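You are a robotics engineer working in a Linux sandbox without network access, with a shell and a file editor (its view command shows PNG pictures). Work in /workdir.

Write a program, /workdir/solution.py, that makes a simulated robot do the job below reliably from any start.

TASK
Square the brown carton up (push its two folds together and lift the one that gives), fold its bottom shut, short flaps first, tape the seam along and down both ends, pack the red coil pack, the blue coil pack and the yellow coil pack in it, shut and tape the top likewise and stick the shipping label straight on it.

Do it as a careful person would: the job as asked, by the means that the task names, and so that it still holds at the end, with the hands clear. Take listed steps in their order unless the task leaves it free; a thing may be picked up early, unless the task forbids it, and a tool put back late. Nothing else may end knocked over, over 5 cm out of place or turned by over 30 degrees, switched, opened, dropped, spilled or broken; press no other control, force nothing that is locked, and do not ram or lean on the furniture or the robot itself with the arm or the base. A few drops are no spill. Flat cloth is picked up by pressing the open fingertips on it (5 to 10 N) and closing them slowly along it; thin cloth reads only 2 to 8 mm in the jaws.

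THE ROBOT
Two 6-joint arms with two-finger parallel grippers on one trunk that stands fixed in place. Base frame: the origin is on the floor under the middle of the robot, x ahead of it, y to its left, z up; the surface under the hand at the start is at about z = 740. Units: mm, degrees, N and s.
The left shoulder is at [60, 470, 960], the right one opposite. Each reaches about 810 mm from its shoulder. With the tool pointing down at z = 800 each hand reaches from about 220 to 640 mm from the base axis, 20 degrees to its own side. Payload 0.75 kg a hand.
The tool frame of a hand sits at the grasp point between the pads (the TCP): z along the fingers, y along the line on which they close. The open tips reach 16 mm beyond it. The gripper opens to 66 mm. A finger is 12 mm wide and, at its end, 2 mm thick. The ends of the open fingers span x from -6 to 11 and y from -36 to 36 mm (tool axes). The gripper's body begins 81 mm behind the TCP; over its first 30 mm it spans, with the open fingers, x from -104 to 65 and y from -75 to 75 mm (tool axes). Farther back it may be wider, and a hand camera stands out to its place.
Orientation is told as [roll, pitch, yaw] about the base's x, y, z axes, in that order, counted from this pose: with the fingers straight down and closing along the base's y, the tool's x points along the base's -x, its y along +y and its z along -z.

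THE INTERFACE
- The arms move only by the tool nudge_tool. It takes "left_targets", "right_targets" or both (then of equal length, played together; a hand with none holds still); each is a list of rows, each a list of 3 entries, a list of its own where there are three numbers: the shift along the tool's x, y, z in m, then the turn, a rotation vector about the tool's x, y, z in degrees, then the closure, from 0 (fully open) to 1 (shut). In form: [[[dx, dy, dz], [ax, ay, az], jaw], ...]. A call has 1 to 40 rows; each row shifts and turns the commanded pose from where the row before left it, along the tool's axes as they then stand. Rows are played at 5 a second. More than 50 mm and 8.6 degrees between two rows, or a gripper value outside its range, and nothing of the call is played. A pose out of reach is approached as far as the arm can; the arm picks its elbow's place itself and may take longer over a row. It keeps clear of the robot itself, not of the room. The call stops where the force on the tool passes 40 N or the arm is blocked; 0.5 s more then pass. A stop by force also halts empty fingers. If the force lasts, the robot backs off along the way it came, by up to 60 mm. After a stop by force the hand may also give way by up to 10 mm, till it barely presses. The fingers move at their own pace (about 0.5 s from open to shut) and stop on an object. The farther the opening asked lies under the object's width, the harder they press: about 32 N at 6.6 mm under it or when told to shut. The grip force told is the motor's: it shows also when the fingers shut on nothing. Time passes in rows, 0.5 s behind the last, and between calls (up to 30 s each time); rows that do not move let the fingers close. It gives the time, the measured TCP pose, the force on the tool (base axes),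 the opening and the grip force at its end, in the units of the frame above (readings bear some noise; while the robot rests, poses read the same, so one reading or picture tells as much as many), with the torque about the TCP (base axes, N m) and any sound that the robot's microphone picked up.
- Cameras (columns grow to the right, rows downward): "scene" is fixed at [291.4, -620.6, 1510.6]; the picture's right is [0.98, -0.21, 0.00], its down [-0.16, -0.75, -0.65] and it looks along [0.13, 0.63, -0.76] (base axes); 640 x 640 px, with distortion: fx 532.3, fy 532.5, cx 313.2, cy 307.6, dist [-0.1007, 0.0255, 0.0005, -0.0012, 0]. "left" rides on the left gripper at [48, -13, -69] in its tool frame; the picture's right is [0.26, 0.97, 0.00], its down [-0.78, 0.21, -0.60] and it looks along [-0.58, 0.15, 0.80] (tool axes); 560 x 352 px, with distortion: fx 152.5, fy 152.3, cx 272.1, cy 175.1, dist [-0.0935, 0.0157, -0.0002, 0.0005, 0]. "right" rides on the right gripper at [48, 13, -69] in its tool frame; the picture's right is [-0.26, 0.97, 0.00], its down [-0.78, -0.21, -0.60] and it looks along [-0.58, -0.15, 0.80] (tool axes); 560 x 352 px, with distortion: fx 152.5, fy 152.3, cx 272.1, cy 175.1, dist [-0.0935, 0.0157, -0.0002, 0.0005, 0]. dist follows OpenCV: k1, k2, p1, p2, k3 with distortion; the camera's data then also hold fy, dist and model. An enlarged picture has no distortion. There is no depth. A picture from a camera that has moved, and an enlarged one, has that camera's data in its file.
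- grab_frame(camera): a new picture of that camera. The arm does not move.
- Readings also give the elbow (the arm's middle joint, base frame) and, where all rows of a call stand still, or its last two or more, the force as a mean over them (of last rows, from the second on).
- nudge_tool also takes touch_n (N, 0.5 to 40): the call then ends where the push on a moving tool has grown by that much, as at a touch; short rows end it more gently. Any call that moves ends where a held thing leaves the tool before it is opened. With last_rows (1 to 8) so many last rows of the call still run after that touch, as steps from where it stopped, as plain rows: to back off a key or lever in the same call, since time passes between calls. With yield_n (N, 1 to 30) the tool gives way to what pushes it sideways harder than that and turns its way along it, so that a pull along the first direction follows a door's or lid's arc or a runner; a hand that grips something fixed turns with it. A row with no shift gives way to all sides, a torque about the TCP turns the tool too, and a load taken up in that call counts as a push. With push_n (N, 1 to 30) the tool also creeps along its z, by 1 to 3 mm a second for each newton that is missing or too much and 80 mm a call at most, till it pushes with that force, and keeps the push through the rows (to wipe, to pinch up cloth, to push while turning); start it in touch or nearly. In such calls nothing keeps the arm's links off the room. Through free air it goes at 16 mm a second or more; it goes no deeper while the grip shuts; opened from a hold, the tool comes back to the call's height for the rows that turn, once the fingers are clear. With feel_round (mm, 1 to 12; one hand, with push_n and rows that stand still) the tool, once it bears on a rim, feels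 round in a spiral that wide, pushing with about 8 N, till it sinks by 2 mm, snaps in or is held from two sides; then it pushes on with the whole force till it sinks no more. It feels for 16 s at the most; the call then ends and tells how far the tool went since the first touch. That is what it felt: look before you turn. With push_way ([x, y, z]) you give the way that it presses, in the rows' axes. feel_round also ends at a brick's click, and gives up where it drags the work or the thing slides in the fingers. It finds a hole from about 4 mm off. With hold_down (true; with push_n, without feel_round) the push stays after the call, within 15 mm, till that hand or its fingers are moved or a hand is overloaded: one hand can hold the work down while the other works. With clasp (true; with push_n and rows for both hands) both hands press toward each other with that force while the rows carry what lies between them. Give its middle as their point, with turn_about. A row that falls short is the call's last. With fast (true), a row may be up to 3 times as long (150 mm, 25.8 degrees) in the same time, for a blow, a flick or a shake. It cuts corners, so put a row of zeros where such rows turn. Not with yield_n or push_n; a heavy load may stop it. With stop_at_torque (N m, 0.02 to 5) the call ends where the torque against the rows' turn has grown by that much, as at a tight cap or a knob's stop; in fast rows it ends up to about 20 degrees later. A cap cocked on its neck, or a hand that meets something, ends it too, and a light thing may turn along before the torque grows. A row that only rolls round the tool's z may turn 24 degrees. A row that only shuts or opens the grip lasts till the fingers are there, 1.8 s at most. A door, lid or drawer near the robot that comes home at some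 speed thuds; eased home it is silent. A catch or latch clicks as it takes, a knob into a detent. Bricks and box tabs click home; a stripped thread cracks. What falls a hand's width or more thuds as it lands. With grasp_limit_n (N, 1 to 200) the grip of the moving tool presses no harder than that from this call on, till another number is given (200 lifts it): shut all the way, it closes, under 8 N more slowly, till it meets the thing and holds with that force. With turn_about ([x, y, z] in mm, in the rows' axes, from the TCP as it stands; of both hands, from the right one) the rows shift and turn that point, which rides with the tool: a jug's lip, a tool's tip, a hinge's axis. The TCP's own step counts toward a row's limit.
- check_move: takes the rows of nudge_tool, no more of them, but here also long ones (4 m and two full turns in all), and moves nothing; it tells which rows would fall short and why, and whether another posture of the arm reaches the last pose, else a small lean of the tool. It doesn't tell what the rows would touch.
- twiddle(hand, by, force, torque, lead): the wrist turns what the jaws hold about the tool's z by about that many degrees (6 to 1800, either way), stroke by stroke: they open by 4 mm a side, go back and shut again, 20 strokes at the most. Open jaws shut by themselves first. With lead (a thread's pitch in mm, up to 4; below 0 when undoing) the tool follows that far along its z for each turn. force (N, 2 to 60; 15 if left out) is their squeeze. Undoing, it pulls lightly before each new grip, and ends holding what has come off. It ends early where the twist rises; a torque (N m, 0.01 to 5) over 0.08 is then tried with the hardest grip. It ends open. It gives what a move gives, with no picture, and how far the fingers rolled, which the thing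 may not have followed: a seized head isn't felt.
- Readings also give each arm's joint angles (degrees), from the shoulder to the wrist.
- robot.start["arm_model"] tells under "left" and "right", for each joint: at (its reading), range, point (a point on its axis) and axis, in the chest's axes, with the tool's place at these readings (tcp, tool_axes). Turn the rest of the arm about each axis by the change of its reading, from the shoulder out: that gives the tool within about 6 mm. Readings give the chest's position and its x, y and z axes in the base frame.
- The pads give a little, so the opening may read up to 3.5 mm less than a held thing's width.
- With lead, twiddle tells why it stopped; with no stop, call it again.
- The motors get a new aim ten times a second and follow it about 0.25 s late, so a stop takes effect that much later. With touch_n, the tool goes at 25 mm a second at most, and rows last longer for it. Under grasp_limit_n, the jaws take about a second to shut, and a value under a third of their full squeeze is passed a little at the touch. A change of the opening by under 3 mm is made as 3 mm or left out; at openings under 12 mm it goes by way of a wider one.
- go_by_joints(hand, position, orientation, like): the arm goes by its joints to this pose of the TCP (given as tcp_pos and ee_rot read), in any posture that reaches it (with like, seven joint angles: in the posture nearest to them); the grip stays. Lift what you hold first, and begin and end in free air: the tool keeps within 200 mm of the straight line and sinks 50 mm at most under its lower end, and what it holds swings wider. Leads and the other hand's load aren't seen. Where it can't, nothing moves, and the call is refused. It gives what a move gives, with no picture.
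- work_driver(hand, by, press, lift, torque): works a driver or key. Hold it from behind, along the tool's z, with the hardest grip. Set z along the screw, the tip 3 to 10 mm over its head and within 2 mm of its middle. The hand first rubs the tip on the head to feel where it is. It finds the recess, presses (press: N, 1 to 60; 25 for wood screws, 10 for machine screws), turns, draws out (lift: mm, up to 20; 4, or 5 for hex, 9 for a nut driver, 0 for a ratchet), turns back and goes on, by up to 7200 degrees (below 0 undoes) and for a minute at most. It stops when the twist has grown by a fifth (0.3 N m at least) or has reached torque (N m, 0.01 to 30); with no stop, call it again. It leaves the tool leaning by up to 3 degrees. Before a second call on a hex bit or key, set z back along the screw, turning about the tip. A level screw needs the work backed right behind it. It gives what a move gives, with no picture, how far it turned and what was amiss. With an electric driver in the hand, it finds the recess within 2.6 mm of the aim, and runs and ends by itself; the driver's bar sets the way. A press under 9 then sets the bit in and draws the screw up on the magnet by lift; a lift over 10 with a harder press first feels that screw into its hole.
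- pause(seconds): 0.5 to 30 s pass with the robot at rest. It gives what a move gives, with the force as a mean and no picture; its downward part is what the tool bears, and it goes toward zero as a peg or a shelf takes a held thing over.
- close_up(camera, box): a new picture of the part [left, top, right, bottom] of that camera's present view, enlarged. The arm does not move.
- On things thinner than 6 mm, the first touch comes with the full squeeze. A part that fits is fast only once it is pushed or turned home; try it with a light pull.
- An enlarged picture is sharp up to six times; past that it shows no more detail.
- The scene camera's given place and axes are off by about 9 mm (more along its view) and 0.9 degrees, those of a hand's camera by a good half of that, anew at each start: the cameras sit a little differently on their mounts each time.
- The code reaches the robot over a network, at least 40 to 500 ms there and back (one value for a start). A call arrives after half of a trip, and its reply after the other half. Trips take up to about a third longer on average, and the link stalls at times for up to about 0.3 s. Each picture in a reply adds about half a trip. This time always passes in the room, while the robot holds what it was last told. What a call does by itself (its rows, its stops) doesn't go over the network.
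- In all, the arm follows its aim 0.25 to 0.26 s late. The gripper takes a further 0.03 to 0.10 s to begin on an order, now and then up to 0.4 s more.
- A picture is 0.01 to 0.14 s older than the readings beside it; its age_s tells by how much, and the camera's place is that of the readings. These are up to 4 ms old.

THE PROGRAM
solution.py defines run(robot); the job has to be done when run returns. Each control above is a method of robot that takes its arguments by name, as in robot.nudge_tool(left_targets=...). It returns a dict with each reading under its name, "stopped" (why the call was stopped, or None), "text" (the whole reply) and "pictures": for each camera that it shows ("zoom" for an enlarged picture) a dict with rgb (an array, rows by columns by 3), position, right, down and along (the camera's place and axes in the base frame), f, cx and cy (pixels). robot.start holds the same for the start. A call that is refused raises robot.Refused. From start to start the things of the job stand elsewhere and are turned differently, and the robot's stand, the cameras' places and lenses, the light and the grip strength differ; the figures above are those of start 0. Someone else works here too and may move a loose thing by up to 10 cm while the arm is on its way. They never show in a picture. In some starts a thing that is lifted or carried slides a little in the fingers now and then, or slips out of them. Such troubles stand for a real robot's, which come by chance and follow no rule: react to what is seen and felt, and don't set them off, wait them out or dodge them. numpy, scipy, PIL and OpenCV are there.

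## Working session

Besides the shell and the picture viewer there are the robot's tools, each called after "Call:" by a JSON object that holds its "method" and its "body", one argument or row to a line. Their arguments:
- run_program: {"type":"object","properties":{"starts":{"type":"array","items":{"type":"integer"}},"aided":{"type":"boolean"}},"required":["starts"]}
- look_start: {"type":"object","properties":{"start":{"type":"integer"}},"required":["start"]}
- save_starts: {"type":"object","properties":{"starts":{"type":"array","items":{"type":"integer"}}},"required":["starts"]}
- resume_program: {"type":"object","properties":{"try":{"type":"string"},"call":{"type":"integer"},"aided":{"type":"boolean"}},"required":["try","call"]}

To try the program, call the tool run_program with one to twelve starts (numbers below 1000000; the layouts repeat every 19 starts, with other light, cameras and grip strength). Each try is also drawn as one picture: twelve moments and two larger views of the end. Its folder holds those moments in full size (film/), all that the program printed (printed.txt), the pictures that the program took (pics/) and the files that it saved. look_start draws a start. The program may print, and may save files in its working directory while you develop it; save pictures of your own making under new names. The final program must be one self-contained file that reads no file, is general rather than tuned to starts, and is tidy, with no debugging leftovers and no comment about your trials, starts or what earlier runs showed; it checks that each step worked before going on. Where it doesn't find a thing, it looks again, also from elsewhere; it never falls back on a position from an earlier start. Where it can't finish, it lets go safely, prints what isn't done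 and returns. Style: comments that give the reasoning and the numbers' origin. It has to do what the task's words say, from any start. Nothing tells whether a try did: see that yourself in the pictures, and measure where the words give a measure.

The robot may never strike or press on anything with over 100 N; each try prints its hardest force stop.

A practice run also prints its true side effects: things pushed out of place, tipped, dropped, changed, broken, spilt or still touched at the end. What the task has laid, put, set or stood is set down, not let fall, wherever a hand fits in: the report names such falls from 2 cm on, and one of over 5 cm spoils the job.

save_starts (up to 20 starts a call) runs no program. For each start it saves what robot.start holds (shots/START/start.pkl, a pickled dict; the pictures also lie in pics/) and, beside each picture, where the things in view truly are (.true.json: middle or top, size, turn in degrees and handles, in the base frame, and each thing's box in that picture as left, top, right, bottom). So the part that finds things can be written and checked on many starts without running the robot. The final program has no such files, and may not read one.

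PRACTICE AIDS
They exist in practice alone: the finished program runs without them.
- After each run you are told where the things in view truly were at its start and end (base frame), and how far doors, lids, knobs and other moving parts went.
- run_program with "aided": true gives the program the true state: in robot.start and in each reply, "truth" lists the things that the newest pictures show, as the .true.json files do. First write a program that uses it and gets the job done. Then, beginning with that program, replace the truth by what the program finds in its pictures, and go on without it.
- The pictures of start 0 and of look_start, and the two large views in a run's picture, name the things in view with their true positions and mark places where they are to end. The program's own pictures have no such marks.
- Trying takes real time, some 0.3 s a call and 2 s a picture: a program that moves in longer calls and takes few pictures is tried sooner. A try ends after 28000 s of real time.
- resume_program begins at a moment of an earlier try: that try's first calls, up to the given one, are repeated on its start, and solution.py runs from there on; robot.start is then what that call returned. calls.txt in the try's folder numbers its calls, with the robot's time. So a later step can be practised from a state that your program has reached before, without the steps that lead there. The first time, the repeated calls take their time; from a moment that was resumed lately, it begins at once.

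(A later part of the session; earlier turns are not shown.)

```bash
cd /workdir && cat parts/80_job.py
```

```text
# ----------------------------------------------------------------------------------- the job

# Each thing in the middle of the part of the table where the search for it begins, the masks that
# it is known by, and the hand on whose side it lies.
Sought = namedtuple('Sought', 'thing masks hand')
SOUGHT = {'gun': Sought(GUN.moved(400, -560, -90), gun_masks, 'right'),
          'label': Sought(LABEL.moved(600, -290, 0), label_masks, 'right'),
          **{colour: Sought(PACK.moved(390, 220, 0), partial(pack_masks, colour=colour), 'left') for colour in COLOURS},
          'tray': Sought(TRAY, tray_masks, 'left')}
TRIES = 5
FACING = range(-100, -79, 5)                   # the carton's yaws with a long wall toward the robot


class Job:
    def __init__(self, robot):
        self.body = Body(robot)
        self.room = self.body.room
        self.things = {}
        self.handle_width = self.gun_home = None
        self.label_laid = False
        self.hold = (GUN_SWING, 0)             # how the gun last lay in the hand
        self.views = []                        # the last pictures of the carton
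        self.or_else = []                      # how else it may stand, if a step was broken off

    @property
    def carton(self):
        return self.things['carton']

    def note(self, name, thing):
        self.things[name] = thing
        self.room.things[name] = thing.bulk()
        return thing

    def locate(self, name, near, span, turn, views=(), hand=None):
        """Find a thing within `span` mm and `turn` degrees of `near`: in the given views, else from above,
        else from other sides and farther round."""
        masks, hand = SOUGHT[name].masks, hand or SOUGHT[name].hand
        thing = find(near, views, masks, span, turn) if views else None
        for distance, least, side in ((280, 0, None), (300, 20, 180), (360, 20, 90), (360, 20, 270)):
            if thing is None:
                self.stand_back(OTHER[hand])
                view = self.body.look_at(hand, near.shape(), distance, range(least, 55, 15), side, self.carton.shape())
                thing = find(near, [view], masks, span, turn)
                span, turn = max(span, 200), max(turn, 60)
        if thing is None:
            raise Trouble(f'the {name} is not to be seen')
        return self.note(name, thing)

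    def calibration_views(self, hand, target):
        """Seven pictures of the target from postures that differ as much as they can."""
        body = self.body
        postures = body.viewpoints(hand, target, 340, (10, 20, 30, 40))[0]
        postures = postures[(postures[:, 4] > 0) & (np.abs(postures[:, [3, 5]]).max(1) < 125)]
        if len(postures) < 7:
            raise Trouble(f'the {hand} camera cannot get round the carton')
        chosen = [body.arms[hand].aim]
        for _ in range(7):
            gaps = np.linalg.norm((postures[:, None] - chosen) * vec(2, 2, 2, 1, 1.5, 0.7), axis=2)
            chosen.append(postures[gaps.min(1).argmax()])
        views, waiting = [], chosen[1:]
        while waiting:
            waiting.sort(key=lambda q: np.abs(q - body.arms[hand].aim).sum())
            body.travel(hand, waiting.pop(0))
            views.append(body.look(hand))
        return views

    def stand_back(self, hand):
        """Raise a hand on its own side, looking down on that side of the table."""
        over_table = Pose(vec(400, -330 * SIDE[hand], 1060), FINGERS_DOWN)
        self.body.approach(hand, [gun_raised(self.things['gun'], 55, 120) if self.body.arms[hand].holds == 'gun' else over_table])

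    def survey(self):
        """Learn the robot's errors on the flat carton, then find the other things and the free table."""
        body = self.body
        views = [body.view(camera, picture) for camera, picture in body.robot.start['pictures'].items()]
        self.stand_back('right')
        for _ in range(3):
            scores = [view.mask('card') - 2.0 * view.mask('table') for view in views]
            carton = search(Carton(420, -170, -90, wall=2), views, scores, 220, 50)[0]
            views = []
            for hand in HANDS:
                views += self.calibration_views(hand, carton.point(-120 if hand == 'left' else 40, 0, 0))
                self.stand_back(hand)
                views.append(body.look(hand))
            views.append(body.look('scene'))
            errors, carton, agreement = calibrate(views, carton)
            if np.mean(np.greater(agreement, 50)) > 0.85:
                break
            # The carton was moved meanwhile, or is not where it was thought to be.
            views = [body.look(camera) for camera in (*HANDS, 'scene')]
        else:
            raise Trouble('the flat carton is not to be seen')
        body.adopt(errors)
        self.note('carton', carton)
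        for name in ('gun', 'label', *COLOURS):
            thing, _, hand = SOUGHT[name]
            self.locate(name, thing, 240, 45, [view for view in views if view.camera in (hand, 'scene')])
        packs = np.mean([(pack.x, pack.y, pack.yaw) for pack in map(self.things.get, COLOURS)], 0)
        self.locate('tray', TRAY.moved(*packs), 60, 10, [view for view in views if view.camera != 'right'])
        self.room.map_table(views)

    def measure(self, *expected):
        """Look at the carton from above and from both ends, and take note of its place and its hinges' angles.
        Of several ways that it is expected to stand, the one counts that fits best."""
        body, expected = self.body, expected or [self.carton]
        self.room.things['carton'] = sum((carton.bulk() for carton in expected), Boxes())
        free = [hand for hand, arm in body.arms.items() if not arm.holds]
        shape, yaw = expected[0].shape(), expected[0].yaw
        for span, aside, enough in ((0, 20, 0.75), (130, -20, 0.68), (200, 50, 0.6)):
            self.views = [body.look_at(free[-1], shape, 390, (0, 12, 24)),
                          body.look_at(free[-1], shape, 390, (35, 45, 55), yaw - aside),
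                          body.look_at(free[0], shape, 390, (25, 35, 45, 55), yaw + 180 + aside)]
            fits = [find_carton(carton, self.views, self.room, reach) for carton in expected for reach in {0, span}]
            found, share = max(fits, key=lambda fit: fit[1])
            if share > enough:
                self.or_else = []
                return self.note('carton', found)
        raise Trouble('the carton does not look as it should')

    def approach(self, run, name='carton'):
        """Bring the hands to the first poses of their runs, and make sure that nobody has moved the
        thing meanwhile: then a camera would see the table where it is thought to be."""
        for hand in set(HANDS) - set(run):
            self.stand_back(hand)
        for hand, poses in run.items():
            self.body.approach(hand, poses)
        points = self.things[name].shape().samples(25)
        for view in map(self.body.look, (*run, 'scene')):
            if view.read(ndimage.binary_erosion(view.mask('table'), iterations=4), points).mean() > 0.05:
                raise Trouble(f'the {name} has been moved')

    # ------------------------------------------------------------------------ squaring it up

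    def grip_gun(self):
        """Take the lying gun's handle between the fingers."""
        body = self.body
        gun = self.locate('gun', self.things['gun'], 130, 40)
        self.approach({'right': [gun_pick(gun, 90, opening=OPEN), gun_pick(gun)]}, 'gun')
        body.go('right', gun_pick(gun, 30))
        body.go('right', gun_pick(gun), step=8, settle=1)
        self.handle_width = body.grip('right', 0)
        found = find(gun, [body.look('right')], gun_masks, 60, 10) or gun
        if not 14 < self.handle_width < 28 or np.linalg.norm(found.centre - gun.centre) > 22:
            raise Trouble("the fingers missed their place on the gun's handle")
        self.gun_home = self.gun_home or gun
        return gun

    def release_gun(self, gun):
        self.body.grip('right', 54)
        self.body.go('right', gun_pick(gun, 110))
        found = self.locate('gun', gun, 130, 40, [self.body.look('right')])
        if np.linalg.norm(found.centre - gun.centre) > 25 or abs(found.yaw - gun.yaw) > 15:
            raise Trouble('the gun does not lie where it was to')

    def slide_gun(self, target):
        gun = self.grip_gun()
        self.body.go('right', gun_pick(target, 1), step=8, turn=3, settle=1)
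        self.release_gun(target)

    def move_gun_aside(self):
        self.slide_gun(gun_berth(self.room, self.gun_home or self.things['gun'], self.carton))

    def place_flat_carton(self):
        """Push the flat carton to where both hands have room to square it and to take it up."""
        def runs(carton):
            return [*squaring_runs(carton), clasp_runs(opened(carton), BOTTOM_UP, 0)]

        body = self.body
        target = best_stand(stands(self.room, self.carton, FACING, runs), self.carton)
        for slack in range(3, 11):
            here, there = (room_for(self.room, runs(carton), HERE)[0] for carton in (self.carton, target))
            run, after = best_push(self.room, self.carton, target)
            if here > min(there, 15) - slack or run is None:
                return
            (hand, (_, beside, *pushing, above)), = run.items()
            self.approach(run)
            body.go(hand, shifted(beside, Z * 5), step=10)
            # The rim is 4 to 8 mm high; the fingers stay just off the table, to which they would stick.
            fix = body.feel_down({hand: beside})[hand] + Z * 1.5
            body.go(hand, *(shifted(pose, fix) for pose in (beside, *pushing)), step=5)
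            body.go(hand, above)
            self.measure(after)

    def square(self):
        """Push the folds together till the right one gives, and swing it up and well past the right angle."""
        if self.carton.wall < 8:
            self.place_flat_carton()
        body, carton, start = self.body, self.carton, self.carton.wall
        if 79 < start < 100:
            return
        self.approach(squaring_runs(carton)[0])
        beside = {'left': fold_stop(carton, 10), 'right': fold_lifter(carton, start, 10)}
        body.move({hand: [shifted(pose, Z * 5)] for hand, pose in beside.items()}, step=10)
        # The folds are only a few mm high, and fingertips that press on the table stick to it.
        fix = {'right': np.zeros(3), **body.feel_down(beside if start < 8 else {'left': beside['left']})}

        def at_folds(left, right):
            return {'left': [shifted(pose, fix['left']) for pose in left], 'right': [shifted(pose, fix['right']) for pose in right]}

        body.move(at_folds([fold_stop(carton, 10, 1), fold_stop(carton, 3, 1), fold_stop(carton, -10, -1)],
                           [fold_lifter(carton, start, gap, up) for gap, up in ((10, 1), (3, 1), (-3, -0.5))]), step=3, settle=2)
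        # The hands were sent 10 and 3 mm into their folds, and are held back by as much between them.
        found = {'left': body.left.offset @ carton.along + 10, 'right': body.right.offset @ carton.along - 3}
        if abs(found['left'] - found['right']) > 8:
            raise Trouble('the fingers are not on the folds')
        fix = {hand: fix[hand] + carton.along * found[hand] for hand in HANDS}
        # (angle to reach, N toward the hinge, N round it). Pressing toward the hinge keeps the fingers in the
        # fold and the carton on the table; the left hand leans away from its wall, and leaves before it is met.
        for end, inward, onward in ((12, 16, 0), (30, 10, 0), (50, 8, 0), (72, 8, 0), (90, 6, 0), (110, 5, 0), (126, 4, 3), (OVERBENT, 3, 5)):
            if end > start:
                # A stretched arm's friction reads as up to 20 N more, so the left hand eases off short of the 40 N stop.
                fix['left'] -= carton.along * 0.7 * max(body.left.force - 28, 0)
                walls = np.linspace(start, end, 6)[1:]
                spoke = about(2, carton.yaw) @ about(1, -walls[2])
                body.right.push = (spoke @ vec(-inward, 0, onward), TIP_EDGE)
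                if end == 90:
                    body.go('left', fold_stop(carton, 25, 30, 30), fold_stop(carton, 145, 190, 30))
                stops = [fold_stop(carton, -8, -1) if end < 50 else fold_stop(carton, -4, 0, np.interp(wall, [30, 50], [16, 30])) for wall in walls]
                paths = at_folds(stops, [fold_lifter(carton, wall) for wall in walls])
                body.move(paths if end < 90 else {'right': paths['right']}, step=6)
                if body.right.offset @ spoke[:, 0] < -9:
                    raise Trouble('the fingers slipped off the fold')
                start = end
        body.pause(10)                         # the creases take a few seconds to set
        body.relax()
        body.go('right', *(shifted(fold_lifter(carton, wall), fix['right']) for wall in range(130, 84, -5)), step=8)
        body.shift('right', carton.along * 90 + Z * 20)
        if not 79 < self.measure(opened(carton)).wall < 100:
            raise Trouble('the carton is not square')

    def tumble(self, tumble, after):
        """Give the carton a quarter turn in the air, and set it down as `after`."""
        body, before = self.body, self.carton
        coming, leaving = clasp_runs(before, tumble, 0), clasp_runs(after, tumble, 1)
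        self.approach({hand: coming[hand] + leaving[hand][::-1] for hand in HANDS})
        start, end = before.centre, after.centre
        for gap, step in ((14, 12), (0, 8)):
            body.move(both(clasp, (tumble, start, before.yaw, 0, gap)), step=step)
        # The carton's weight twists it between the fingertips, and the joints' friction may take 5 N off their squeeze.
        body.press_together((before.yaw + after.yaw) / 2, 14 if tumble is BOTTOM_UP else 12, 1.1)
        body.move(both(clasp, (tumble, start, before.yaw)), settle=4)
        if abs((body.right.offset - body.left.offset) @ before.along) > 12:
            raise Trouble('the fingers are not on the end walls')
        self.or_else = [after]
        # At 915 the flaps' tips swing clear of the table.
        way = [(at_height(start, max(start[2] + 30, 880)), before.yaw, 0)]
        way += [(at_height(start + (end - start) * t, 915 if t < 1 else max(end[2] + 30, 860)), before.yaw + (after.yaw - before.yaw) * t, t)
                for t in np.linspace(0, 1, 7)[1:]]
        body.move(both(clasp, *((tumble, *stage) for stage in way)), step=10, turn=4)
        body.move(both(clasp, (tumble, end + Z * 10, after.yaw, 1)), step=6)
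        # The table's push would add to the squeeze, and with a stretched arm's friction trip the 40 N stop.
        body.press_together(after.yaw, 7)
        body.move(both(clasp, (tumble, end - Z * 2, after.yaw, 1)), step=3, settle=1)
        body.relax()
        body.move(both(clasp, (tumble, end, after.yaw, 1, 12), (tumble, end + Z * 70, after.yaw, 1, 25)), step=8)
        self.measure(after)

    def stand_bottom_up(self):
        def runs(carton):
< truncated lines 260-404 >
...INGERTIP)
        body.go('right', *(gun_raised(gun, angle) for angle in (15, 30, 45)), step=12)
        body.right.load = (GUN_WEIGHT, Z * 110)
        tilt = 0
        for _ in range(4):
            body.go('right', gun_raised(gun, 50, 80, tilt), step=15, turn=3, settle=3)
            missing = GUN_SWING - self.weigh_gun()[0]
            if missing < 3:
                break
            tilt = min(tilt + missing, 45)
        body.go('right', gun_raised(gun, 50, 80))

    def put_gun(self):
        """Stand the gun on its nose and lay it down about that, where it lay."""
        body, gun = self.body, self.things['gun']
        tilt = max(self.weigh_gun()[0] - 55, 0)
        body.approach('right', [gun_raised(gun, 55, 70), gun_raised(gun, 55, 0, tilt), gun_pick(gun)])
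        body.go('right', gun_raised(gun, 55, 15, tilt), step=12)
        body.right.load = (GUN_WEIGHT / 2, FINGERTIP)
        body.go('right', *(gun_raised(gun, angle, 0, tilt * angle / 55) for angle in (55, 45, 35, 25, 15, 6)), step=8)
        body.right.unload()
        body.go('right', gun_pick(gun), step=5, settle=2)
        self.note('gun', gun)
        self.release_gun(gun)

    def tape(self):
        """Run the gun up the right end, along the seam and down the left end, and cut. The left hand holds
        the flaps shut until the tape does, and then the carton."""
        body, carton = self.body, self.carton
        self.approach(taping_runs(carton)[0])
        roller = Roller(body, carton, self.weigh_gun(), self.handle_width)
        body.go('left', flap_holder(carton, 40), step=6)
        for up, force in ((3, 4), (0, 8)):
            body.left.push = (-Z * force, FINGERTIP)
            body.go('left', flap_holder(carton, up), step=6, settle=2)
        if abs(body.left.offset[2]) > 14:
            raise Trouble('the fingers do not hold the flaps shut')
        roller.climb()
        roller.go(-50, ON_TOP, -18, (2, 7), 2, trim=Y)
        body.left.push = NO_FORCE
        body.shift('left', Z * 15, step=5)
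        body.shift('left', Z * 25 + carton.across * 40 - carton.along * 20)
        self.note('carton', replace(carton, flaps=SHUT))
        body.approach('left', taping_runs(carton)[1]['left'])
        body.go('left', carton_holder(carton, 0), step=8)
        body.left.push = (-Z * 7, FINGERTIP)
        body.shift('left', 0, settle=3)
        roller.finish()
        body.relax()
        body.shift('left', Z * 80 + Y * 40)
        body.go('right', roller.pose(ON_WALL + 37, -5, -35), roller.pose(ON_WALL + 30, 50, -15), roller.pose(0, 82, -20), step=20)

    def looks_sealed(self):
        """Untaped flaps spring up to 45 degrees. The right end is turned away, and needs a look from close by."""
        carton = self.carton
        if min(carton.flaps[2:]) < 62:
            return False
        tail = block(*carton.point(END, 0, TOP - 20), (10, 10, 10))
        return is_taped(carton, [*self.views, self.body.look_at('right', tail, 220, (50, 60), carton.yaw)])

    def seal(self):
        if self.looks_sealed():
            return self.note('carton', replace(self.carton, flaps=SHUT))
        self.bring(range(-55, -14, 5), taping_runs, [('right', gun_cargo(gun_in_hand(GUN_SWING)))])
        self.take_gun()
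        self.tape()
        self.put_gun()
        self.measure()
        if not self.looks_sealed():
            raise Trouble('the tape does not cover the seam and both ends')
        self.note('carton', replace(self.carton, flaps=SHUT))

    def return_gun(self):
        """Slide the gun back to where it was found, with the carton clear of that place."""
        self.set_for_labelling(self.gun_home.bulk())
        self.slide_gun(self.gun_home)

    # ------------------------------------------------------------------------------- packing

    def lay_on_side(self):
        """The first of two quarter turns from bottom up to top up."""
        def runs(carton):
            return [clasp_runs(carton, BACK_DOWN, 1), clasp_runs(carton, TOP_UP, 0)]

        if not self.carton.lying:
            self.bring(FACING, lambda carton: [clasp_runs(carton, BACK_DOWN, 0)])
            lying = Carton(0, 0, 0, flaps=SHUT)
            self.tumble(BACK_DOWN, best_stand(stands(self.room, lying, (-90, -80), runs), self.carton))

    def stand_upright(self):
        """The second: to a place that leaves room to hand the packs over."""
        def runs(carton):
            return [clasp_runs(carton, TOP_UP, 1), *packing_runs(carton)]

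        if not self.carton.lying:
            return
        upright = Carton(0, 0, 0, lying=False, other_flaps=SHUT)
        candidates = stands(self.room, upright, (-90, -80), runs)
        options = [best_stand(candidates, upright.moved(380, y, -90), 0.1) for y in (-160, -220, -280)]
        self.tumble(TOP_UP, max(options, key=lambda carton: min(relay_spot(self.room.supposing('carton', carton))[0], 12)))

    def pack_hold(self, hand, colour):
        """How the pack lies in the fingers, provided that it would go into the carton so."""
        hold = find_held_pack(self.body.look(hand), colour)
        if hold is None or (np.abs(hold - PACK_HOLD) > vec(13, 16, 10)).any():
            raise Trouble(f'the {colour} pack is not in the fingers as it should be')
        return hold

    def take_pack(self, hand, colour):
        body, arm = self.body, self.body.arms[hand]
        pack = self.locate(colour, self.things[colour], 130, 40, hand=hand)
        self.approach(packing_run(hand, pack.centre, pack.axes, 70), colour)
        # The open fingers have only 6 mm to spare on each side, hence a second look from close by.
        pack = find(pack, [body.look(hand)], SOUGHT[colour].masks, 8, 6) or pack
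        body.go(hand, pack_grip(pack.centre, pack.axes, 35), step=10, settle=1)
        body.go(hand, shifted(pack_grip(pack.centre, pack.axes), -at_height(arm.offset, 0)), step=8, settle=1)
        if not 46 < body.grip(hand, 0) < 60:
            raise Trouble(f'the fingers missed the {colour} pack')
        held = pack_in_hand(*self.pack_hold(hand, colour))
        del self.room.things[colour]
        arm.holds, arm.load, arm.cargo = colour, (PACK_WEIGHT, held.p), cargo_balls(PACK.body.placed(held.p, held.R), 27)
        body.go(hand, pack_grip(pack.centre, pack.axes, 70), step=15)

    def set_pack_down(self, hand, centre, axes, height, hold):
        """Lower the held pack till it stands, and let go."""
        body, arm = self.body, self.body.arms[hand]
        above, near, down = (pack_grip(centre, axes, up, hold=hold) for up in (height, 20, -3))
        body.go(hand, near, step=12, settle=1)
        lack = -at_height(arm.offset, 0)
        body.go(hand, shifted(down, lack), step=6, settle=2)
        if arm.offset[2] > 16 or arm.width < 40:
            raise Trouble('a pack has not gone down')
        arm.unload()
        body.grip(hand, OPEN)
        body.go(hand, above, step=15)

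    def park_pack(self, hand):
        """Set the held pack down where both hands reach it."""
        colour, spot = self.body.arms[hand].holds, relay_spot(self.room)[1]
        hold = find_held_pack(self.body.look(hand), colour)
        hold = PACK_HOLD if hold is None else hold
        self.body.approach(hand, [pack_grip(spot.centre, spot.axes, up, hold=hold) for up in (70, 0)])
        self.set_pack_down(hand, spot.centre, spot.axes, 70, hold)
        self.note(colour, spot)

    def pack(self, colour):
        """The left hand alone reaches the tray and the right alone the carton's floor, so the pack goes by way of the table."""
        if colour not in self.room.things:
            return
        pack = self.things[colour]
        self.bring(FACING, packing_runs, avoid=relay_spot(self.room)[1].bulk(), enough=0)
        if room_for(self.room, [packing_run('right', pack.centre, pack.axes, 70)], HERE, but=(colour, 'tray'))[0] < 0:
            self.take_pack('left', colour)
            self.park_pack('left')
        self.take_pack('right', colour)
        slot = pack_slot(self.carton, SLOTS[colour])
        self.approach({'right': [pack_grip(*slot, up) for up in (170, 60, 0)]})
        # The pack may have sunk in the fingers. Only that is allowed for, since the flaps leave the hand no choice of place.
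        sunk = (self.pack_hold('right', colour) - PACK_HOLD) * Y
        self.set_pack_down('right', *slot, 170, PACK_HOLD + np.maximum(sunk, 0))
        self.measure()

    # ----------------------------------------------------------------------------- labelling

    def set_for_labelling(self, avoid=Boxes()):
        """Have the carton stand within reach, but out of the hand's way to the feeder."""
        label = self.locate('label', self.things['label'], 130, 40)
        self.bring(range(-100, -29, 10), labelling_runs, avoid=avoid + swept_by('right', peeling_run(label)[:3:2], UPRIGHT + TOP + 15))
        return label

    def take_label(self):
        """Pinch the end that overhangs the feeder, and peel the label up and back off its backing."""
        body, label = self.body, self.set_for_labelling()
        _, before, astride, *peeling = run = peeling_run(label)
        self.approach({'right': run}, 'label')
        body.go('right', before, step=10, settle=1)
        body.go('right', shifted(astride, -body.right.offset), step=5, settle=1)
        body.grip('right', 0)
        body.go('right', *peeling, step=5, settle=1)
        view = body.look('right')
        if view.read(view.light > BRIGHT, label.shape().samples(15)).mean() > 0.5:
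            raise Trouble('the label is still on its feeder')
        body.right.holds, body.right.cargo = 'label', cargo_balls(block(0, -20, 65, (LABEL_WIDTH, 60, 100)))

    def lay_label(self, place):
        """The label hangs from the fingers. Its far end is touched down first, and the rest laid round that."""
        body = self.body
        body.go('right', label_grip(place, -3, 100, 40, 0), step=10, settle=2)
        at = partial(label_grip, place.moved(*(place.centre - body.right.offset)[:2], place.yaw), pitch=40)
        body.go('right', *(at(LABEL_LENGTH / 2 - math.sqrt(98 ** 2 - up ** 2), up, opening=0) for up in (75, 55, 30, 4)), step=4, settle=1)
        body.right.unload()
        self.label_laid = True
        body.go('right', at(-41, 6, opening=8), settle=3)
        body.pause(2)
        # The glue clings to the lower finger, so that is eased out. With the label loose the controller
        # can be very slow, and it breaks off a call that takes too long.
        body.rows_a_call = 6
        for along in range(-44, -70, -3):
            body.go('right', at(along, 6, opening=8))
        body.go('right', at(-90, 7, opening=8), at(-100, 50, opening=8), step=10)

    def press_label(self):
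        """Smooth the label down with both fingertips, along its middle and along its edges."""
        body, label = self.body, label_place(self.carton)
        for opening in (16, 54):
            wiper = partial(label_wiper, label, opening=opening)
            body.approach('right', [wiper(45, 40), wiper(-48, 0)])
            body.go('right', wiper(45, 4), step=8)
            body.right.push = (-Z * 4.5, TIP_EDGE)
            body.go('right', wiper(45, 0), settle=4)
            body.go('right', wiper(-48, 0), step=5, settle=2)
            body.relax()
            body.go('right', wiper(-48, 15), step=3)
            body.go('right', wiper(-48, 45))

    def stick_label(self):
        if not self.label_laid:
            if not self.body.right.holds:
                self.take_label()
            self.approach(labelling_runs(self.carton)[0])
            self.lay_label(label_place(self.carton))
        self.press_label()
        label = label_place(self.measure())
        found = find(label, self.views, partial(label_masks, z=label.z), 40, 20)
        self.label_laid = found is not None
        if found is None or abs(found.yaw - label.yaw) > 5:
            raise Trouble('the label is not seen straight on the carton')

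    # ------------------------------------------------------------------------- the whole job

    def withdraw(self):
        for hand in HANDS:
            self.stand_back(hand)

    def recover(self):
        """After a step has gone wrong: get the hands free, see how the carton stands, and put the gun or a pack down."""
        body = self.body
        body.relax()
        for hand, arm in body.arms.items():
            if arm.holds not in (None, 'label') and arm.width < 10:
                # It has slipped out, so it is to be sought below the hand.
                self.note(arm.holds, self.things[arm.holds].moved(*arm.tip[:2], self.things[arm.holds].yaw))
                arm.unload()
            with contextlib.suppress(Trouble):
                body.back_off(hand)
        self.withdraw()
        if 'carton' in self.things:
            self.measure(self.carton, *self.or_else)
            self.withdraw()
        for hand, arm in body.arms.items():
            if arm.holds == 'gun':
                self.put_gun()
            elif arm.holds in COLOURS:
                self.park_pack(hand)

    def attempt(self, what, step):
        """Each step begins from what is seen, so it can be begun again; it is then planned with more clearance."""
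        for again in range(TRIES):
            self.room.caution = 4 * again
            try:
                if again:
                    self.recover()
                step()
                return True
            except Trouble as trouble:
                print(f'{what}: {trouble}')
        return False

    def give_up(self):
        with contextlib.suppress(Trouble):
            self.recover()
            if self.body.right.holds == 'label':
                self.body.approach('right', [label_grip(self.things['label'], along, up, 40, 0) for along, up in ((-3, 130), (-41, 4))])
                self.lay_label(self.things['label'])
            self.withdraw()

    def steps(self):
        def shutting(end):
            return [(f"fold the {end}'s short flaps", self.crease), (f"fold the {end}'s long flaps", self.fold),
                    (f'tape the {end}', self.seal)]

        return [('find the things', self.survey), ('move the gun aside', self.move_gun_aside), ('square the carton up', self.square),
                ('stand it bottom up', self.stand_bottom_up), *shutting('bottom'),
                ('lay it on its side', self.lay_on_side), ('stand it upright', self.stand_upright),
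                *((f'pack the {colour} pack', partial(self.pack, colour)) for colour in COLOURS), *shutting('top'),
                ('put the gun back', self.return_gun), ('stick the label on', self.stick_label), ('take the hands away', self.withdraw)]


def run(robot):
    job = Job(robot)
    steps = job.steps()
    for done, (what, step) in enumerate(steps):
        if not job.attempt(what, step):
            job.give_up()
            print('Not done:', '; '.join(what for what, _ in steps[done:]))
            return
    print('The carton is packed, taped and labelled.')
```

```bash
cd /workdir && sed -n 258,406p parts/80_job.py
```

```text
    def stand_bottom_up(self):
        def runs(carton):
            return [clasp_runs(carton, BOTTOM_UP, 1), *sleeve_runs(carton)]

        if self.carton.lying:
            standing = Carton(0, 0, 0, lying=False, wall=self.carton.wall)
            self.tumble(BOTTOM_UP, best_stand(stands(self.room, standing, (-90, -80), runs), self.carton))

    # ------------------------------------------------------------------------ shutting an end

    def true_up(self, stand, wall):
        """Clasp the open sleeve, shear it to the angle `wall`, and carry it to the stand."""
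        body, carton, stand = self.body, self.carton, replace(stand, wall=wall)
        self.approach(both(sleeve_clasp, (carton, 22, 50), (carton,), (stand,), (stand, 22, 50)))
        body.move(both(sleeve_clasp, (carton, 14)), step=12)
        body.move(both(sleeve_clasp, (carton,)), step=8)
        body.press_together(carton.yaw, 11, 1.1)
        body.move(both(sleeve_clasp, (carton,)), settle=4)
        body.move(both(sleeve_clasp, (carton, 0, 8), (stand, 0, 8), (stand, 0, -3)), step=6, turn=2, settle=3)
        body.relax()
        body.move(both(sleeve_clasp, (stand, 12), (stand, 22, 50)), step=8)
        self.measure(replace(stand, wall=90))

    def set_for_folding(self):
        """Have the carton stand where there is room to fold it. While both ends are open it shears, and more
        than 2.5 degrees out of square the short flaps would catch on the long ones."""
        if self.carton.other_flaps == SHUT:
            return self.bring(FACING, folding_runs)
        wall = 90
        for slack in (4, 6, 8, 10, 12):
            stand, skew = self.carton, self.carton.wall - 90
            if room_for(self.room, folding_runs(stand), HERE)[0] < 8 - slack:
                stand = best_stand(stands(self.room, stand, FACING, sleeve_runs), stand, 0.1)
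            elif abs(skew) < 2.5:
                return self.carton
            # The walls spring back a little, so what one squeeze lacked is added to the next.
            wall -= skew * (0.25 if wall == 90 else 0.8)
            self.true_up(stand, wall)
        raise Trouble('the carton does not stay square')

    def crease(self):
        """Bend both short flaps in as far as they go, and hold them there. They spring back to about 72 degrees."""
        body, carton = self.body, self.set_for_folding()
        self.approach(folding_runs(carton)[0])
        body.move(both(short_flap, (carton, 0, 8)), step=15)
        for start, end, force in ((0, 50, 2), (50, 95, 2.5), (95, 120, 4)):
            for hand, arm in body.arms.items():
                arm.push = ((-SIDE[hand] * carton.along * cos(end) - Z * sin(end)) * force, FINGERTIP)
            body.move(both(short_flap, *((carton, angle) for angle in np.linspace(start, end, 4))), step=8, settle=1)
        body.pause(8)
        body.relax()
        body.move(both(short_flap, *((carton, angle, 8) for angle in np.linspace(120, 36, 5))), step=12)
        body.move({hand: [shifted(arm.goal, Z * 50 + SIDE[hand] * carton.along * 60)] for hand, arm in body.arms.items()})
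        if min(self.measure(replace(carton, flaps=(72, 72, 0, 0))).flaps[:2]) < 58:
            raise Trouble('a short flap is not creased')

    def pinch_flap(self, hand, angle):
        body = self.body
        body.go(hand, long_flap(hand, self.carton, angle, 0, 50), step=12)
        if body.grip(hand, 0) < 1.2:
            raise Trouble('the fingers missed a long flap')

    def bend_flap(self, hand, start, end, force):
        arm = self.body.arms[hand]
        arm.push = (-Z * force, FINGERTIP)
        angles = np.linspace(start, end, int(abs(end - start)) // 7 + 2)
        self.body.go(hand, *(long_flap(hand, self.carton, angle) for angle in angles), step=6, turn=3)
        if arm.width < 1.2 or np.linalg.norm(arm.offset) > 22:
            raise Trouble('a long flap does not follow the fingers')

    def fold(self):
        """Fold the long flaps over the short ones. Those stand up far enough to jam them, so the right
        hand holds them down until the far flap has them covered."""
        body, carton = self.body, self.set_for_folding()
        near, far = np.clip(carton.flaps[2:], 0, 50)
        _, wedging, pinching = folding_runs(carton)
        if far < 20:
            self.approach({**wedging, 'left': pinching['left']})
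            body.go('right', wedge(carton, 12, 50), step=15)
            body.grip('right', OPEN)
            body.right.push = (-Z * 2, FINGERTIP)
            body.go('right', wedge(carton, -18), step=4, settle=2)
        else:
            self.approach({'left': [long_flap('left', carton, far, 60, 50), *pinching['left']]})
        self.pinch_flap('left', far)
        self.bend_flap('left', far, 60, 3)
        if far < 20:
            body.right.push = NO_FORCE
            body.go('right', wedge(carton, -18, 40), wedge(carton, 100, 40), step=15)
        self.bend_flap('left', 60, CREASED, 3)
        body.approach('right', [long_flap('right', carton, near, 60, 50), *pinching['right']])
        self.pinch_flap('right', near)
        self.bend_flap('right', near, 52, 3)
        self.bend_flap('left', CREASED, 48, 1)    # out of the way of the right hand's lower finger
        self.bend_flap('right', 52, CREASED, 4)
        body.pause(6)
        body.relax()
        for state in ((50, 0, 0), (46, 0, 25), (46, 60, 25)):
            body.move(both(long_flap, (carton, *state)), step=10, settle=1)
        if min(self.measure(replace(carton, flaps=LOOSE)).flaps[2:]) < 20:
            raise Trouble('a long flap is not creased')

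    def slide(self, *stops):
        """Slide the standing carton through the stops between the hands. They are slippery, so it follows
        only along its length or turning on the spot."""
        body, way = self.body, [self.carton]
        for stop in stops:
            begin, end = ((carton.x, carton.y, carton.yaw) for carton in (way[-1], stop))
            way += [stop.moved(*place) for place in np.linspace(begin, end, int(abs(end[2] - begin[2])) // 15 + 2)[1:]]
        self.approach({hand: squeeze_runs(way[0])[hand] + [squeeze(hand, carton) for carton in way] for hand in HANDS})
        body.move(both(squeeze, (way[0], 15)))
        body.move(both(squeeze, (way[0],)), step=8)
        for before, after in itertools.pairwise(way):
            body.press_together((before.yaw + after.yaw) / 2, 6)
            body.move(both(squeeze, (after,)), step=10, turn=4, settle=3 * (before is way[0]))
        body.relax()
        body.move(both(squeeze, (way[-1], 15), (way[-1], 20, 60)))
        self.measure(way[-1])

    def bring(self, yaws, runs_for, cargo=(), avoid=Boxes(), enough=10):
        """Slide the carton to where there is room for runs_for(carton), unless it stands there."""
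        for slack in (3, 6, 9):
            here = min(room_for(self.room, runs_for(self.carton), HERE, cargo), room_for_carton(self.room, self.carton, HERE, avoid))[0]
            there, stops = (here, ()) if here > enough else best_slide(self.room, self.carton, yaws, runs_for, cargo, avoid)
            if here > there - slack:
                break
            self.slide(*stops)
        return self.carton

    # -------------------------------------------------------------------------------- taping

    def weigh_gun(self):
        """See how the gun lies in the hand, and have the arm allow for it. Returns its swing and slide."""
        arm = self.body.right
        self.hold = find_held_gun(self.body.look('right')) or self.hold
        if arm.width < 10:
            raise Trouble('the gun is not in the hand')
        held = gun_in_hand(*self.hold)
        arm.load, arm.cargo = (GUN_WEIGHT, held.p + held.R @ GUN_BALANCE), gun_cargo(held)
        return self.hold

    def take_gun(self):
        """Lift the gun and let it swing down in the fingers. It stops at about 53 degrees from the level,
        so tilting the hand adds to the swing."""
        body, gun = self.body, self.grip_gun()
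        del self.room.things['gun']
        body.right.holds, body.right.load = 'gun', (GUN_WEIGHT / 2, FINGERTIP)
        body.go('right', *(gun_raised(gun, angle) for angle in (15, 30, 45)), step=12)
        body.right.load = (GUN_WEIGHT, Z * 110)
```

```bash
cd /workdir && cat parts/70_poses.py
```

```text
# ---------------------------------------------------------------- the hands' poses for each step

TIP_EDGE = vec(-6, 0, 16)


def edge_pose(point, way, lean, opening=OPEN, down=-Z):
    """A leaning hand with the leading edge of its fingertips at `point`."""
    R = leaning(way, lean, down)
    return Pose(point - R @ TIP_EDGE, R, opening)


def both(pose_of, *states):
    """Paths of both hands through pose_of(hand, *state)."""
    return {hand: [pose_of(hand, *state) for state in states] for hand in HANDS}


OVERBENT = 136                                 # the walls spring back by 46 degrees, and do not bend farther than this


def pushing_run(hand, point, way, length):
    """Shut fingers that come down beside a point of the flat carton's rim and push it along `way`. They lean
    away from the shoulder as far as reach demands; past 15 degrees they would ride up on what is ahead of them."""
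    out = at_height(point - SHOULDER[hand], 0)
    lean = min(np.interp(np.linalg.norm(out), [430, 700], [0, 40]), 15 if unit(out) @ way > 0.3 else 40)
    R = leaning(unit(out), lean)
    tip = at_height(point, TABLE + 8.5 * sin(lean)) - way * (2 + 8.5 * abs(R[:, 0] @ way))
    return {hand: [tip_pose(tip + way * far + Z * up, R, 0) for far, up in ((-12, 60), (-12, 0), (length + 2, 0), (length - 10, 0), (length - 10, 60))]}


def fold_stop(carton, gap=0, up=0, lean=16):
    """The left fingertips on the table against the carton's left fold. The push has to run through the
    hinges, 4 mm above the table: at a lean of 16 degrees the 17 mm wide tips touch at that height."""
    fold = at_height(carton.point(-LENGTH / 2 - WIDTH / 2 * cos(carton.wall) - gap, 0, 0), TABLE + 17 * sin(lean) + up)
    return edge_pose(fold, carton.along, lean)


def fold_lifter(carton, wall, gap=0, up=0):
    """The right fingertips at the right fold, which gives: it swings up about the lower wall's right
    hinge. The fingers right themselves as it rises, so that their edge stays in the groove between the boards."""
    hinge = at_height(carton.point(LENGTH / 2 - WIDTH / 2 * cos(carton.wall), 0, 0), TABLE + BOARD)
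    fold = hinge + (carton.along * cos(wall) + Z * sin(wall)) * (WIDTH + gap) + Z * up
    return edge_pose(fold, -carton.along, np.interp(wall, [20, 70, 85, 140], [33, 8, 0, -25]))


def squaring_runs(carton):
    walls = np.linspace(carton.wall, OVERBENT, 8)
    return [{'left': [fold_stop(carton, 12, 60), fold_stop(carton), fold_stop(carton, lean=30)],
             'right': [fold_lifter(carton, carton.wall, 12, 60), *(fold_lifter(carton, wall) for wall in walls)]}]


def opened(carton, wall=90):
    """The lying carton with its end walls at another angle and its lower wall where it was."""
    centre = carton.point(WIDTH / 2 * (cos(wall) - cos(carton.wall)), 0, 0)
    return replace(carton, x=centre[0], y=centre[1], wall=wall)


# A quarter turn of the carton about its length, clasped between the ends of the fingers, which alone
# grip well. `hold` and `camera` are (across, up) from its middle before the turn; they are chosen so that
# the hands stay high and their rails and cameras clear of the table before and after.
Tumble = namedtuple('Tumble', 'hold camera turn')
BOTTOM_UP, BACK_DOWN, TOP_UP = Tumble((-5, 42), (0, -1), -90), Tumble((40, 10), (-1, 0), 90), Tumble((36, 38), (-1, 0), 90)


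def clasp(hand, tumble, centre, yaw, part=0, gap=0):
    R = about(2, yaw) @ about(0, tumble.turn * part)
    camera = R @ vec(0, *tumble.camera)
    point = centre + R @ vec(SIDE[hand] * (END + gap), *tumble.hold) - camera * 8.5
    return edge_pose(point, -SIDE[hand] * R[:, 0], 83, 56, camera)


def clasp_runs(carton, tumble, part):
    """Coming to the carton before the turn (part 0), or leaving it after (part 1)."""
    return both(clasp, *((tumble, carton.centre + Z * up, carton.yaw, part, gap) for up, gap in ((65, 22), (0, 14), (0, 0))),
                (tumble, at_height(carton.centre, 915), carton.yaw, 0.5))


def squeeze(hand, carton, gap=0, up=0):
    """Open fingers on an end wall, to slide and turn the standing carton. The right hand leans outward as
    far as the flaps' height demands; the left one has farther to reach, and leans more for that."""
    point = carton.point(SIDE[hand] * (END + gap), 0, 15 + up)
    if hand == 'left':
        lean = np.interp(np.linalg.norm((point - SHOULDER[hand])[:2]), [650, 720], [38, 55])
    else:
        lean = np.interp(min(carton.flaps), [0, 30, 90], [35, 20, 12])
    return edge_pose(point, -SIDE[hand] * carton.along, lean)


def squeeze_runs(carton):
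    return both(squeeze, (carton, 22, 70), (carton, 14), (carton,))


def sleeve_clasp(hand, carton, gap=0, up=0):
    """The fingers' ends side by side on an end wall of the standing carton, so that they set that wall's direction."""
    outward = SIDE[hand] * heading(carton.yaw + carton.wall - 90)
    return edge_pose(carton.point(SIDE[hand] * LENGTH / 2, 0, 20 + up) + outward * (BOARD + gap), -outward, 83, OPEN)


def short_flap(hand, carton, angle, gap=0):
    """Two fingertips, so that the walls do not shear, on a short flap bent by `angle`. At a lean of 44
    degrees the rails pass beyond the long flaps' ends, and the two hands' brackets clear each other."""
    out = SIDE[hand] * carton.along
    way, face = Z * cos(angle) - out * sin(angle), out * cos(angle) + Z * sin(angle)
    tip = (carton.point(SIDE[hand] * (END - BOARD / 2), 0, SHORT_HINGE) + way * np.interp(angle, [0, 50, 90, 120], [62, 60, 45, 36])
           + face * (BOARD / 2 + gap + 8.5 * abs(cos(angle + 44))))
    return tip_pose(tip, leaning(-out, 44), 46)


def wedge(carton, up, opening=OPEN):
    """The right hand upright over the gap between the short flaps; opened, it holds both of them down."""
    return Pose(carton.point(0, -5, LONG_HINGE + 16 + up), tool_frame(-Z, -carton.across), opening)


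def long_flap(hand, carton, angle, back=0, opening=0):
    """A hand pinching the corner of a long flap on its own side: the left the far flap, the right the near one."""
    side = SIDE[hand]
    way = Z * cos(angle) + side * carton.across * sin(angle)
    R = leaning(-side * carton.along, 55, -way)
    return Pose(carton.point(side * 100, -side * (WIDTH + BOARD) / 2, LONG_HINGE) + way * 63 - R[:, 2] * back, R, opening)


# At CREASED degrees the finger under a long flap all but touches the end wall. Held there, the flaps
# spring back to about 45, and leave the short ones at about 85.
CREASED, LOOSE = 77, (85, 85, 45, 45)


def folding_runs(carton):
    return [both(short_flap, (carton, 0, 45), (carton, 60), (carton, 120)), {'right': [wedge(carton, 90), wedge(carton, -18)]},
            both(long_flap, (carton, 0, 60, 50), (carton, 0), (carton, 40), (carton, CREASED))]


def sleeve_runs(carton):
    return [*folding_runs(carton), both(sleeve_clasp, (carton, 22, 50), (carton,))]


def flap_holder(carton, up):
    """The open left fingers on both long flaps, at the end that the tape reaches last."""
    return tip_pose(carton.point(-60, -2, TOP + 8.5 + up), leaning(heading(carton.yaw - 8), 50), OPEN)


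def carton_holder(carton, up):
    """The shut left fingers on the far flap, beside the tape's way."""
    return edge_pose(carton.point(-40, 55, TOP + 2.5 + up), heading(carton.yaw - 52), 58, 0)


def gun_pick(gun, up=0, opening=None):
    """The upright hand over the lying gun's handle, its camera toward the nose."""
    return Pose(gun.centre + gun.axes @ (GUN_HOLD + Z * (12 + up)), tool_frame(-Z, gun.axes[:, 0]), opening)


def gun_raised(gun, angle, up=0, tilt=0):
    """The hand that has raised the gun by `angle` about its nose's lower edge, and then by `up`; it may tilt nose up."""
    tip = gun.centre + gun.axes @ (GUN_HOLD + GUN_NOSE - about(1, angle) @ GUN_NOSE + Z * (up - 4))
    return tip_pose(tip, gun_pick(gun).R @ about(1, tilt))


def roller_at(carton, held, way, up, lean):
    """The hand that has the roller's axle `way` mm along the seam from the carton's middle, toward its
    left end, and `up` above its top. The gun points down at lean 0; below 0 its handle leads."""
    nose = -Z * cos(lean) - carton.along * sin(lean)
    R = columns(nose, np.cross(-carton.across, nose), -carton.across) @ held.R.T
    return Pose(carton.point(-way, 0, TOP + up) - R @ (held.p + held.R @ ROLLER), R)


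ON_WALL, ON_TOP = END + ROLLER_RADIUS, ROLLER_RADIUS + 2
STEEP = -60                                    # the lean at which the roller, not the blade, meets the far end
TAIL = -43                                     # the roller goes this far down the ends, for tails as on the card


def taping_runs(carton):
    held = gun_in_hand(GUN_SWING)
    roller = ((-ON_WALL - 22, TAIL + 10, 3), (-ON_WALL, TAIL, 3), (-ON_WALL, ON_TOP, -3), (-50, ON_TOP, -18), (85, ON_TOP, -40),
              (ON_WALL, ON_TOP, STEEP), (ON_WALL, TAIL, STEEP), (ON_WALL + 35, TAIL, -36))
    return [{'left': [flap_holder(carton, 85), flap_holder(carton, 0)], 'right': [roller_at(carton, held, *r) for r in roller]},
            {'left': [carton_holder(carton, 40), carton_holder(carton, 0)]}]


def gun_cargo(held):
    return cargo_balls(GUN.body.placed(held.p, held.R))


def pack_grip(centre, axes, up=0, opening=None, hold=PACK_HOLD):
    along, height, lean = hold
    return tip_pose(centre + axes @ vec(along, 0, height) + Z * up, axes @ leaning(X, lean), opening)


def pack_slot(carton, slot):
    """Centre and axes of a pack as it touches the carton's floor in slot -1, 0 or 1. In the outer slots
    it is rolled by 20 degrees, which keeps the hand's rail off the short flap."""
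    axes = about(2, carton.yaw + 90) @ about(0, -20 * slot) @ about(1, 5)
    rest = np.abs(axes[2]) @ PACK_SIZE / 2
    return carton.point(66 * slot, 10, BOARD / 2 - SHORT_HINGE + rest), axes


SLOTS = dict(zip(COLOURS, (0, 1, -1)))


def packing_run(hand, centre, axes, height=170):
    return {hand: [pack_grip(centre, axes, up, OPEN) for up in (height, height / 3, 0)]}


def packing_runs(carton):
    return [packing_run('right', *pack_slot(carton, slot)) for slot in SLOTS.values()]


def label_grip(label, along, up, pitch, opening):
    """Fingers above and below a label, their tips `along` it from its middle."""
    way = label.axes[:, 0]
    return tip_pose(label.centre + way * along + Z * up, tool_frame(way * cos(pitch) - Z * sin(pitch), leftward(way)), opening)


def peeling_run(label):
    """Up to the label's overhanging end, and with it up and back."""
    return [label_grip(label, along, up, 25, opening)
            for along, up, opening in ((-95, 25, 30), (-70, 0, 30), (-42, -2, 30), (-47, 15, 0), (-55, 40, 0), (-70, 75, 0), (-90, 130, 0))]


def swept_by(hand, poses, below):
    """The space that the lower parts of a hand take up in these poses."""
    balls = hand_balls(hand, 30)
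    return Boxes((centre, np.eye(3), [1.8 * radius] * 3) for pose in poses
                 for centre, radius in zip(pose.p + balls[:, :3] @ pose.R.T, balls[:, 3]) if centre[2] - radius < below)


def label_place(carton):
    """The card shows the label in the middle of one long flap, its length along the seam."""
    x, y, z = carton.point(0, -LABEL_WIDTH / 2 + 1, TOP)
    return Thing(LABEL_SHEET, LABEL_SHEET, z, x, y, carton.yaw + 180)


def label_wiper(label, along, up, opening):
    way = label.axes[:, 0]
    return edge_pose(label.centre + way * along + Z * up, way, 30, opening)


def labelling_runs(carton):
    label = label_place(carton)
    return [{'right': [label_grip(label, along, up, 40, 0) for along, up in ((-3, 130), (-41, 4), (-90, 7))]},
            {'right': [label_wiper(label, 45, 40, 54), label_wiper(label, -48, 0, 54)]}]


def cargo_balls(shape, spacing=40):
    points = shape.samples(spacing)
    return np.c_[points, np.full(len(points), spacing * 0.45)]


# ------------------------------------------------------------------- where the carton should stand

ENOUGH = 22                                    # degrees or mm to spare, beyond which more is no better
HERE = np.zeros((1, 3))


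def room_for(room, runs, places, cargo=(), but=('carton',)):
    """What is to spare, in degrees of the joints and mm from other things, when the runs
    ({hand: poses}) are shifted by each of the places."""
    spare = np.full(len(places), float(ENOUGH))
    runs = [(hand, poses) for run in runs for hand, poses in run.items()]
    for hand, poses in runs:
        p, R = stacked(poses)
        spare = np.minimum(spare, room_along(hand, places[:, None] + p, R)[1].max(0))
    hopeful = spare > -15
    for hand, poses in runs:
        balls = np.vstack([hand_balls(hand, poses[-1].opening or 20), *(b for h, b in cargo if h == hand)])
        points = places[hopeful, None, None] + np.array([pose.p + balls[:, :3] @ pose.R.T for pose in poses])
        spare[hopeful] = np.minimum(spare[hopeful], (room.above_table(points, but) - balls[:, 3]).min((1, 2)) + 5 - room.caution)
    return spare


def room_for_carton(room, carton, places, avoid=Boxes()):
    """Likewise for the carton itself: clear of other things and of the space to avoid, and on the table but for a corner's tip."""
    points = places[:, None] + carton.shape().samples(45)
    corners = [carton.point(s * END, n * (TOP if carton.lying else WIDTH / 2 + BOARD), 0) for s in (-1, 1) for n in (-1, 1)]
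    inside = -on_grid(room.from_table, places[:, None] + corners).max(1)
    apart = np.minimum(room.above_table(points, ('carton',)), avoid.distance(points)).min(1)
    return np.minimum(apart - 15 - room.caution, 14 + np.where(inside > 0, 0.6, 0.3) * inside)


def stands(room, carton, yaws, runs_for, cargo=()):
    """Places for the carton on a 10 mm grid, as (what is to spare for runs_for(carton), carton).
    A standing carton is later turned on the spot, and then has to clear the robot's platform."""
    places = vec(*itertools.product(range(270, 500, 10), range(-360, 30, 10), [0]))
    found = []
    for yaw in yaws:
        origin = carton.moved(0, 0, yaw)
        spare = room_for_carton(room, origin, places)
        if not carton.lying:
            spare = np.minimum(spare, PLATFORM.distance(places + Z * TABLE) - math.hypot(END, WIDTH / 2 + BOARD))
        usable = spare > -10
        spare = np.minimum(spare[usable], room_for(room, runs_for(origin), places[usable], cargo))
        found += [(s, carton.moved(x, y, yaw)) for s, (x, y, _) in zip(spare, places[usable])]
    return found


def best_stand(candidates, near, weight=0.03):
    """The roomiest stand; each mm of way from `near` counts as `weight` against it, each degree as twice that."""
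    def merit(candidate):
        spare, carton = candidate
        return spare - weight * (math.hypot(carton.x - near.x, carton.y - near.y) + 2 * abs(carton.yaw - near.yaw))

    if not candidates:
        raise Trouble('the table has no room for the carton')
    return max(candidates, key=merit)[1]


def best_push(room, carton, target):
    """The first of the fewest pushes on its rim that bring the flat carton to the target: the run, and the carton after it.

    Friction is spread over a radius of about 110 mm, so a push that passes the middle at `lever`
    turns the carton by lever / (110^2 + lever^2) radians a mm. A degree counts as 2.5 mm.
    """
    rim = [(carton.point(side * (LENGTH + WIDTH + BOARD) / 2, at, 0), -side * carton.along) for side in (-1, 1) for at in (-95, 0, 95)]
    rim += [(carton.point(at, side * (LONG_HINGE + FLAP), 0), -side * carton.across) for side in (-1, 1) for at in (-150, -80, 0, 80, 150)]
    pushes, effects = [], []
    for point, way in rim:
        spare, hand = max((room_for(room, [pushing_run(hand, point, way, 40)], HERE)[0], hand) for hand in HANDS)
        if spare > 3:
            lever = np.cross(point - carton.centre, way)[2]
            pushes.append((hand, point, way))
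            effects.append(vec(*way[:2] * 110 ** 2, math.degrees(lever)) / (110 ** 2 + lever ** 2))
    now, worth = vec(carton.x, carton.y, carton.yaw), vec(1, 1, 2.5)
    if pushes:
        wanted = (vec(target.x, target.y, target.yaw) - now) * worth
        lengths = nnls(np.vstack([(effects * worth).T, np.full(len(pushes), 0.1)]), np.r_[wanted, 0])[0]
        for most, i in itertools.product((70, 30), np.argsort(-lengths)[:3]):
            length = min(lengths[i], most)
            run, after = pushing_run(*pushes[i], length), carton.moved(*now + effects[i] * length)
            if length > 4 and room_for(room, [run], HERE)[0] > -5 and room_for_carton(room, after, HERE)[0] > 5:
                return run, after
    return None, carton


def best_slide(room, carton, yaws, runs_for, cargo, avoid):
    """The best way, by slides along the carton's length and turns on the spot, to a stand at one of the
    yaws where runs_for(carton) has room. Returns what is to spare there, and the stops on the way.

    It is a shortest path through a lattice of places and yaws. A mm counts as 0.03 against the room won,
    a degree as twice that, and both as far more where there is less than 8 to spare.
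    """
    places = vec(carton.x, carton.y, 0) + vec(*itertools.product(range(-120, 121, 10), range(-180, 181, 10), [0]))
    origins = [carton.moved(0, 0, yaw) for yaw in range(-115, -14, 5)]
    gaps, count = places - places[:, None], len(places)
    tolls, slides, spare = [], [], np.full((len(origins), count), -1e3)
    for i, origin in enumerate(origins):
        passing = np.minimum(room_for_carton(room, origin, places), room_for(room, [both(squeeze, (origin,))], places))
        tolls.append(0.03 + 0.005 * np.maximum(8 - passing, 0) ** 2)
        lengths = np.abs(gaps @ origin.along)
        slides.append(sparse.csr_matrix((np.abs(gaps @ origin.across) < 2) * (lengths < 125) * (0.8 + lengths * (tolls[i] + tolls[i][:, None]) / 2)))
        if origin.yaw in yaws:
            spare[i] = np.min([room_for_carton(room, origin, places, avoid), room_for(room, [squeeze_runs(origin)], places) + 8,
                               room_for(room, runs_for(origin), places, cargo)], 0)
    start = np.argmin([abs(origin.yaw - carton.yaw) for origin in origins]) * count + count // 2
    turns = sparse.diags(10 * np.ravel(tolls)[count:], count)
    costs, before = dijkstra(sparse.block_diag(slides) + turns, directed=False, indices=start, return_predecessors=True)
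    path = [np.argmax(spare.ravel() - costs)]
    while path[0] != start:
        path.insert(0, before[path[0]])
    stops = [list(leg)[-1][1] for _, leg in itertools.groupby(itertools.pairwise(path), lambda step: abs(step[1] - step[0]) == count)]
    return spare.flat[path[-1]], [carton.moved(*places[node % count, :2], origins[node // count].yaw) for node in stops or path]


def gun_berth(room, gun, carton):
    """Where to slide the gun so that its handle is out of the hands' way: swung toward the robot
    about the roll. That carries the weight, and the gun is raised about its nose, so both stay well on the table."""
    hub = GUN_HUB.centres[0]
    feet, margins = vec(hub, ROLLER + X * ROLLER_RADIUS, GUN_HOLD + GUN_NOSE), vec(70, 20, 20)
    others = ('gun', 'carton')
    found = []
    for turn, x, y in itertools.product(range(0, 51, 10), range(-60, 61, 20), range(-100, 1, 20)):
        roll = gun.centre + gun.axes @ hub + vec(x, y, 0)
        berth = gun.moved(*(roll - about(2, gun.yaw + turn) @ hub)[:2], gun.yaw + turn)
        points = berth.bulk().samples(40)
        inside = -on_grid(room.from_table, berth.centre + feet @ berth.axes.T)
        spare = min(room.above_table(points, others).min() - 30, *inside - margins,
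                    room_for(room, [{'right': [gun_pick(gun), gun_pick(berth)]}], HERE, but=others)[0])
        found.append((min(spare, 20) + 0.1 * min(carton.shape().distance(points).min(), 150) - 0.02 * (turn + math.hypot(x, y)), berth))
    return max(found, key=lambda entry: entry[0])[1]


def relay_spot(room):
    """The roomiest place on the table where both hands reach a pack, and what is to spare there."""
    places = vec(*itertools.product(range(260, 480, 10), range(-120, 100, 10), [0]))
    found = []
    for yaw in range(-45, 16, 15):
        pack = replace(PACK, z=TABLE + PACK_SIZE[2] / 2, yaw=yaw)
        points = places[:, None] + pack.bulk().samples(27)
        spare = np.min([room.above_table(points).min(1) - 20, -on_grid(room.from_table, points).max(1) - 10,
                        room_for(room, [packing_run(hand, pack.centre, pack.axes, 70) for hand in HANDS], places, but=())], 0)
        found.append((spare.max(), pack.moved(*places[spare.argmax(), :2], yaw)))
    return max(found, key=lambda entry: entry[0])
```

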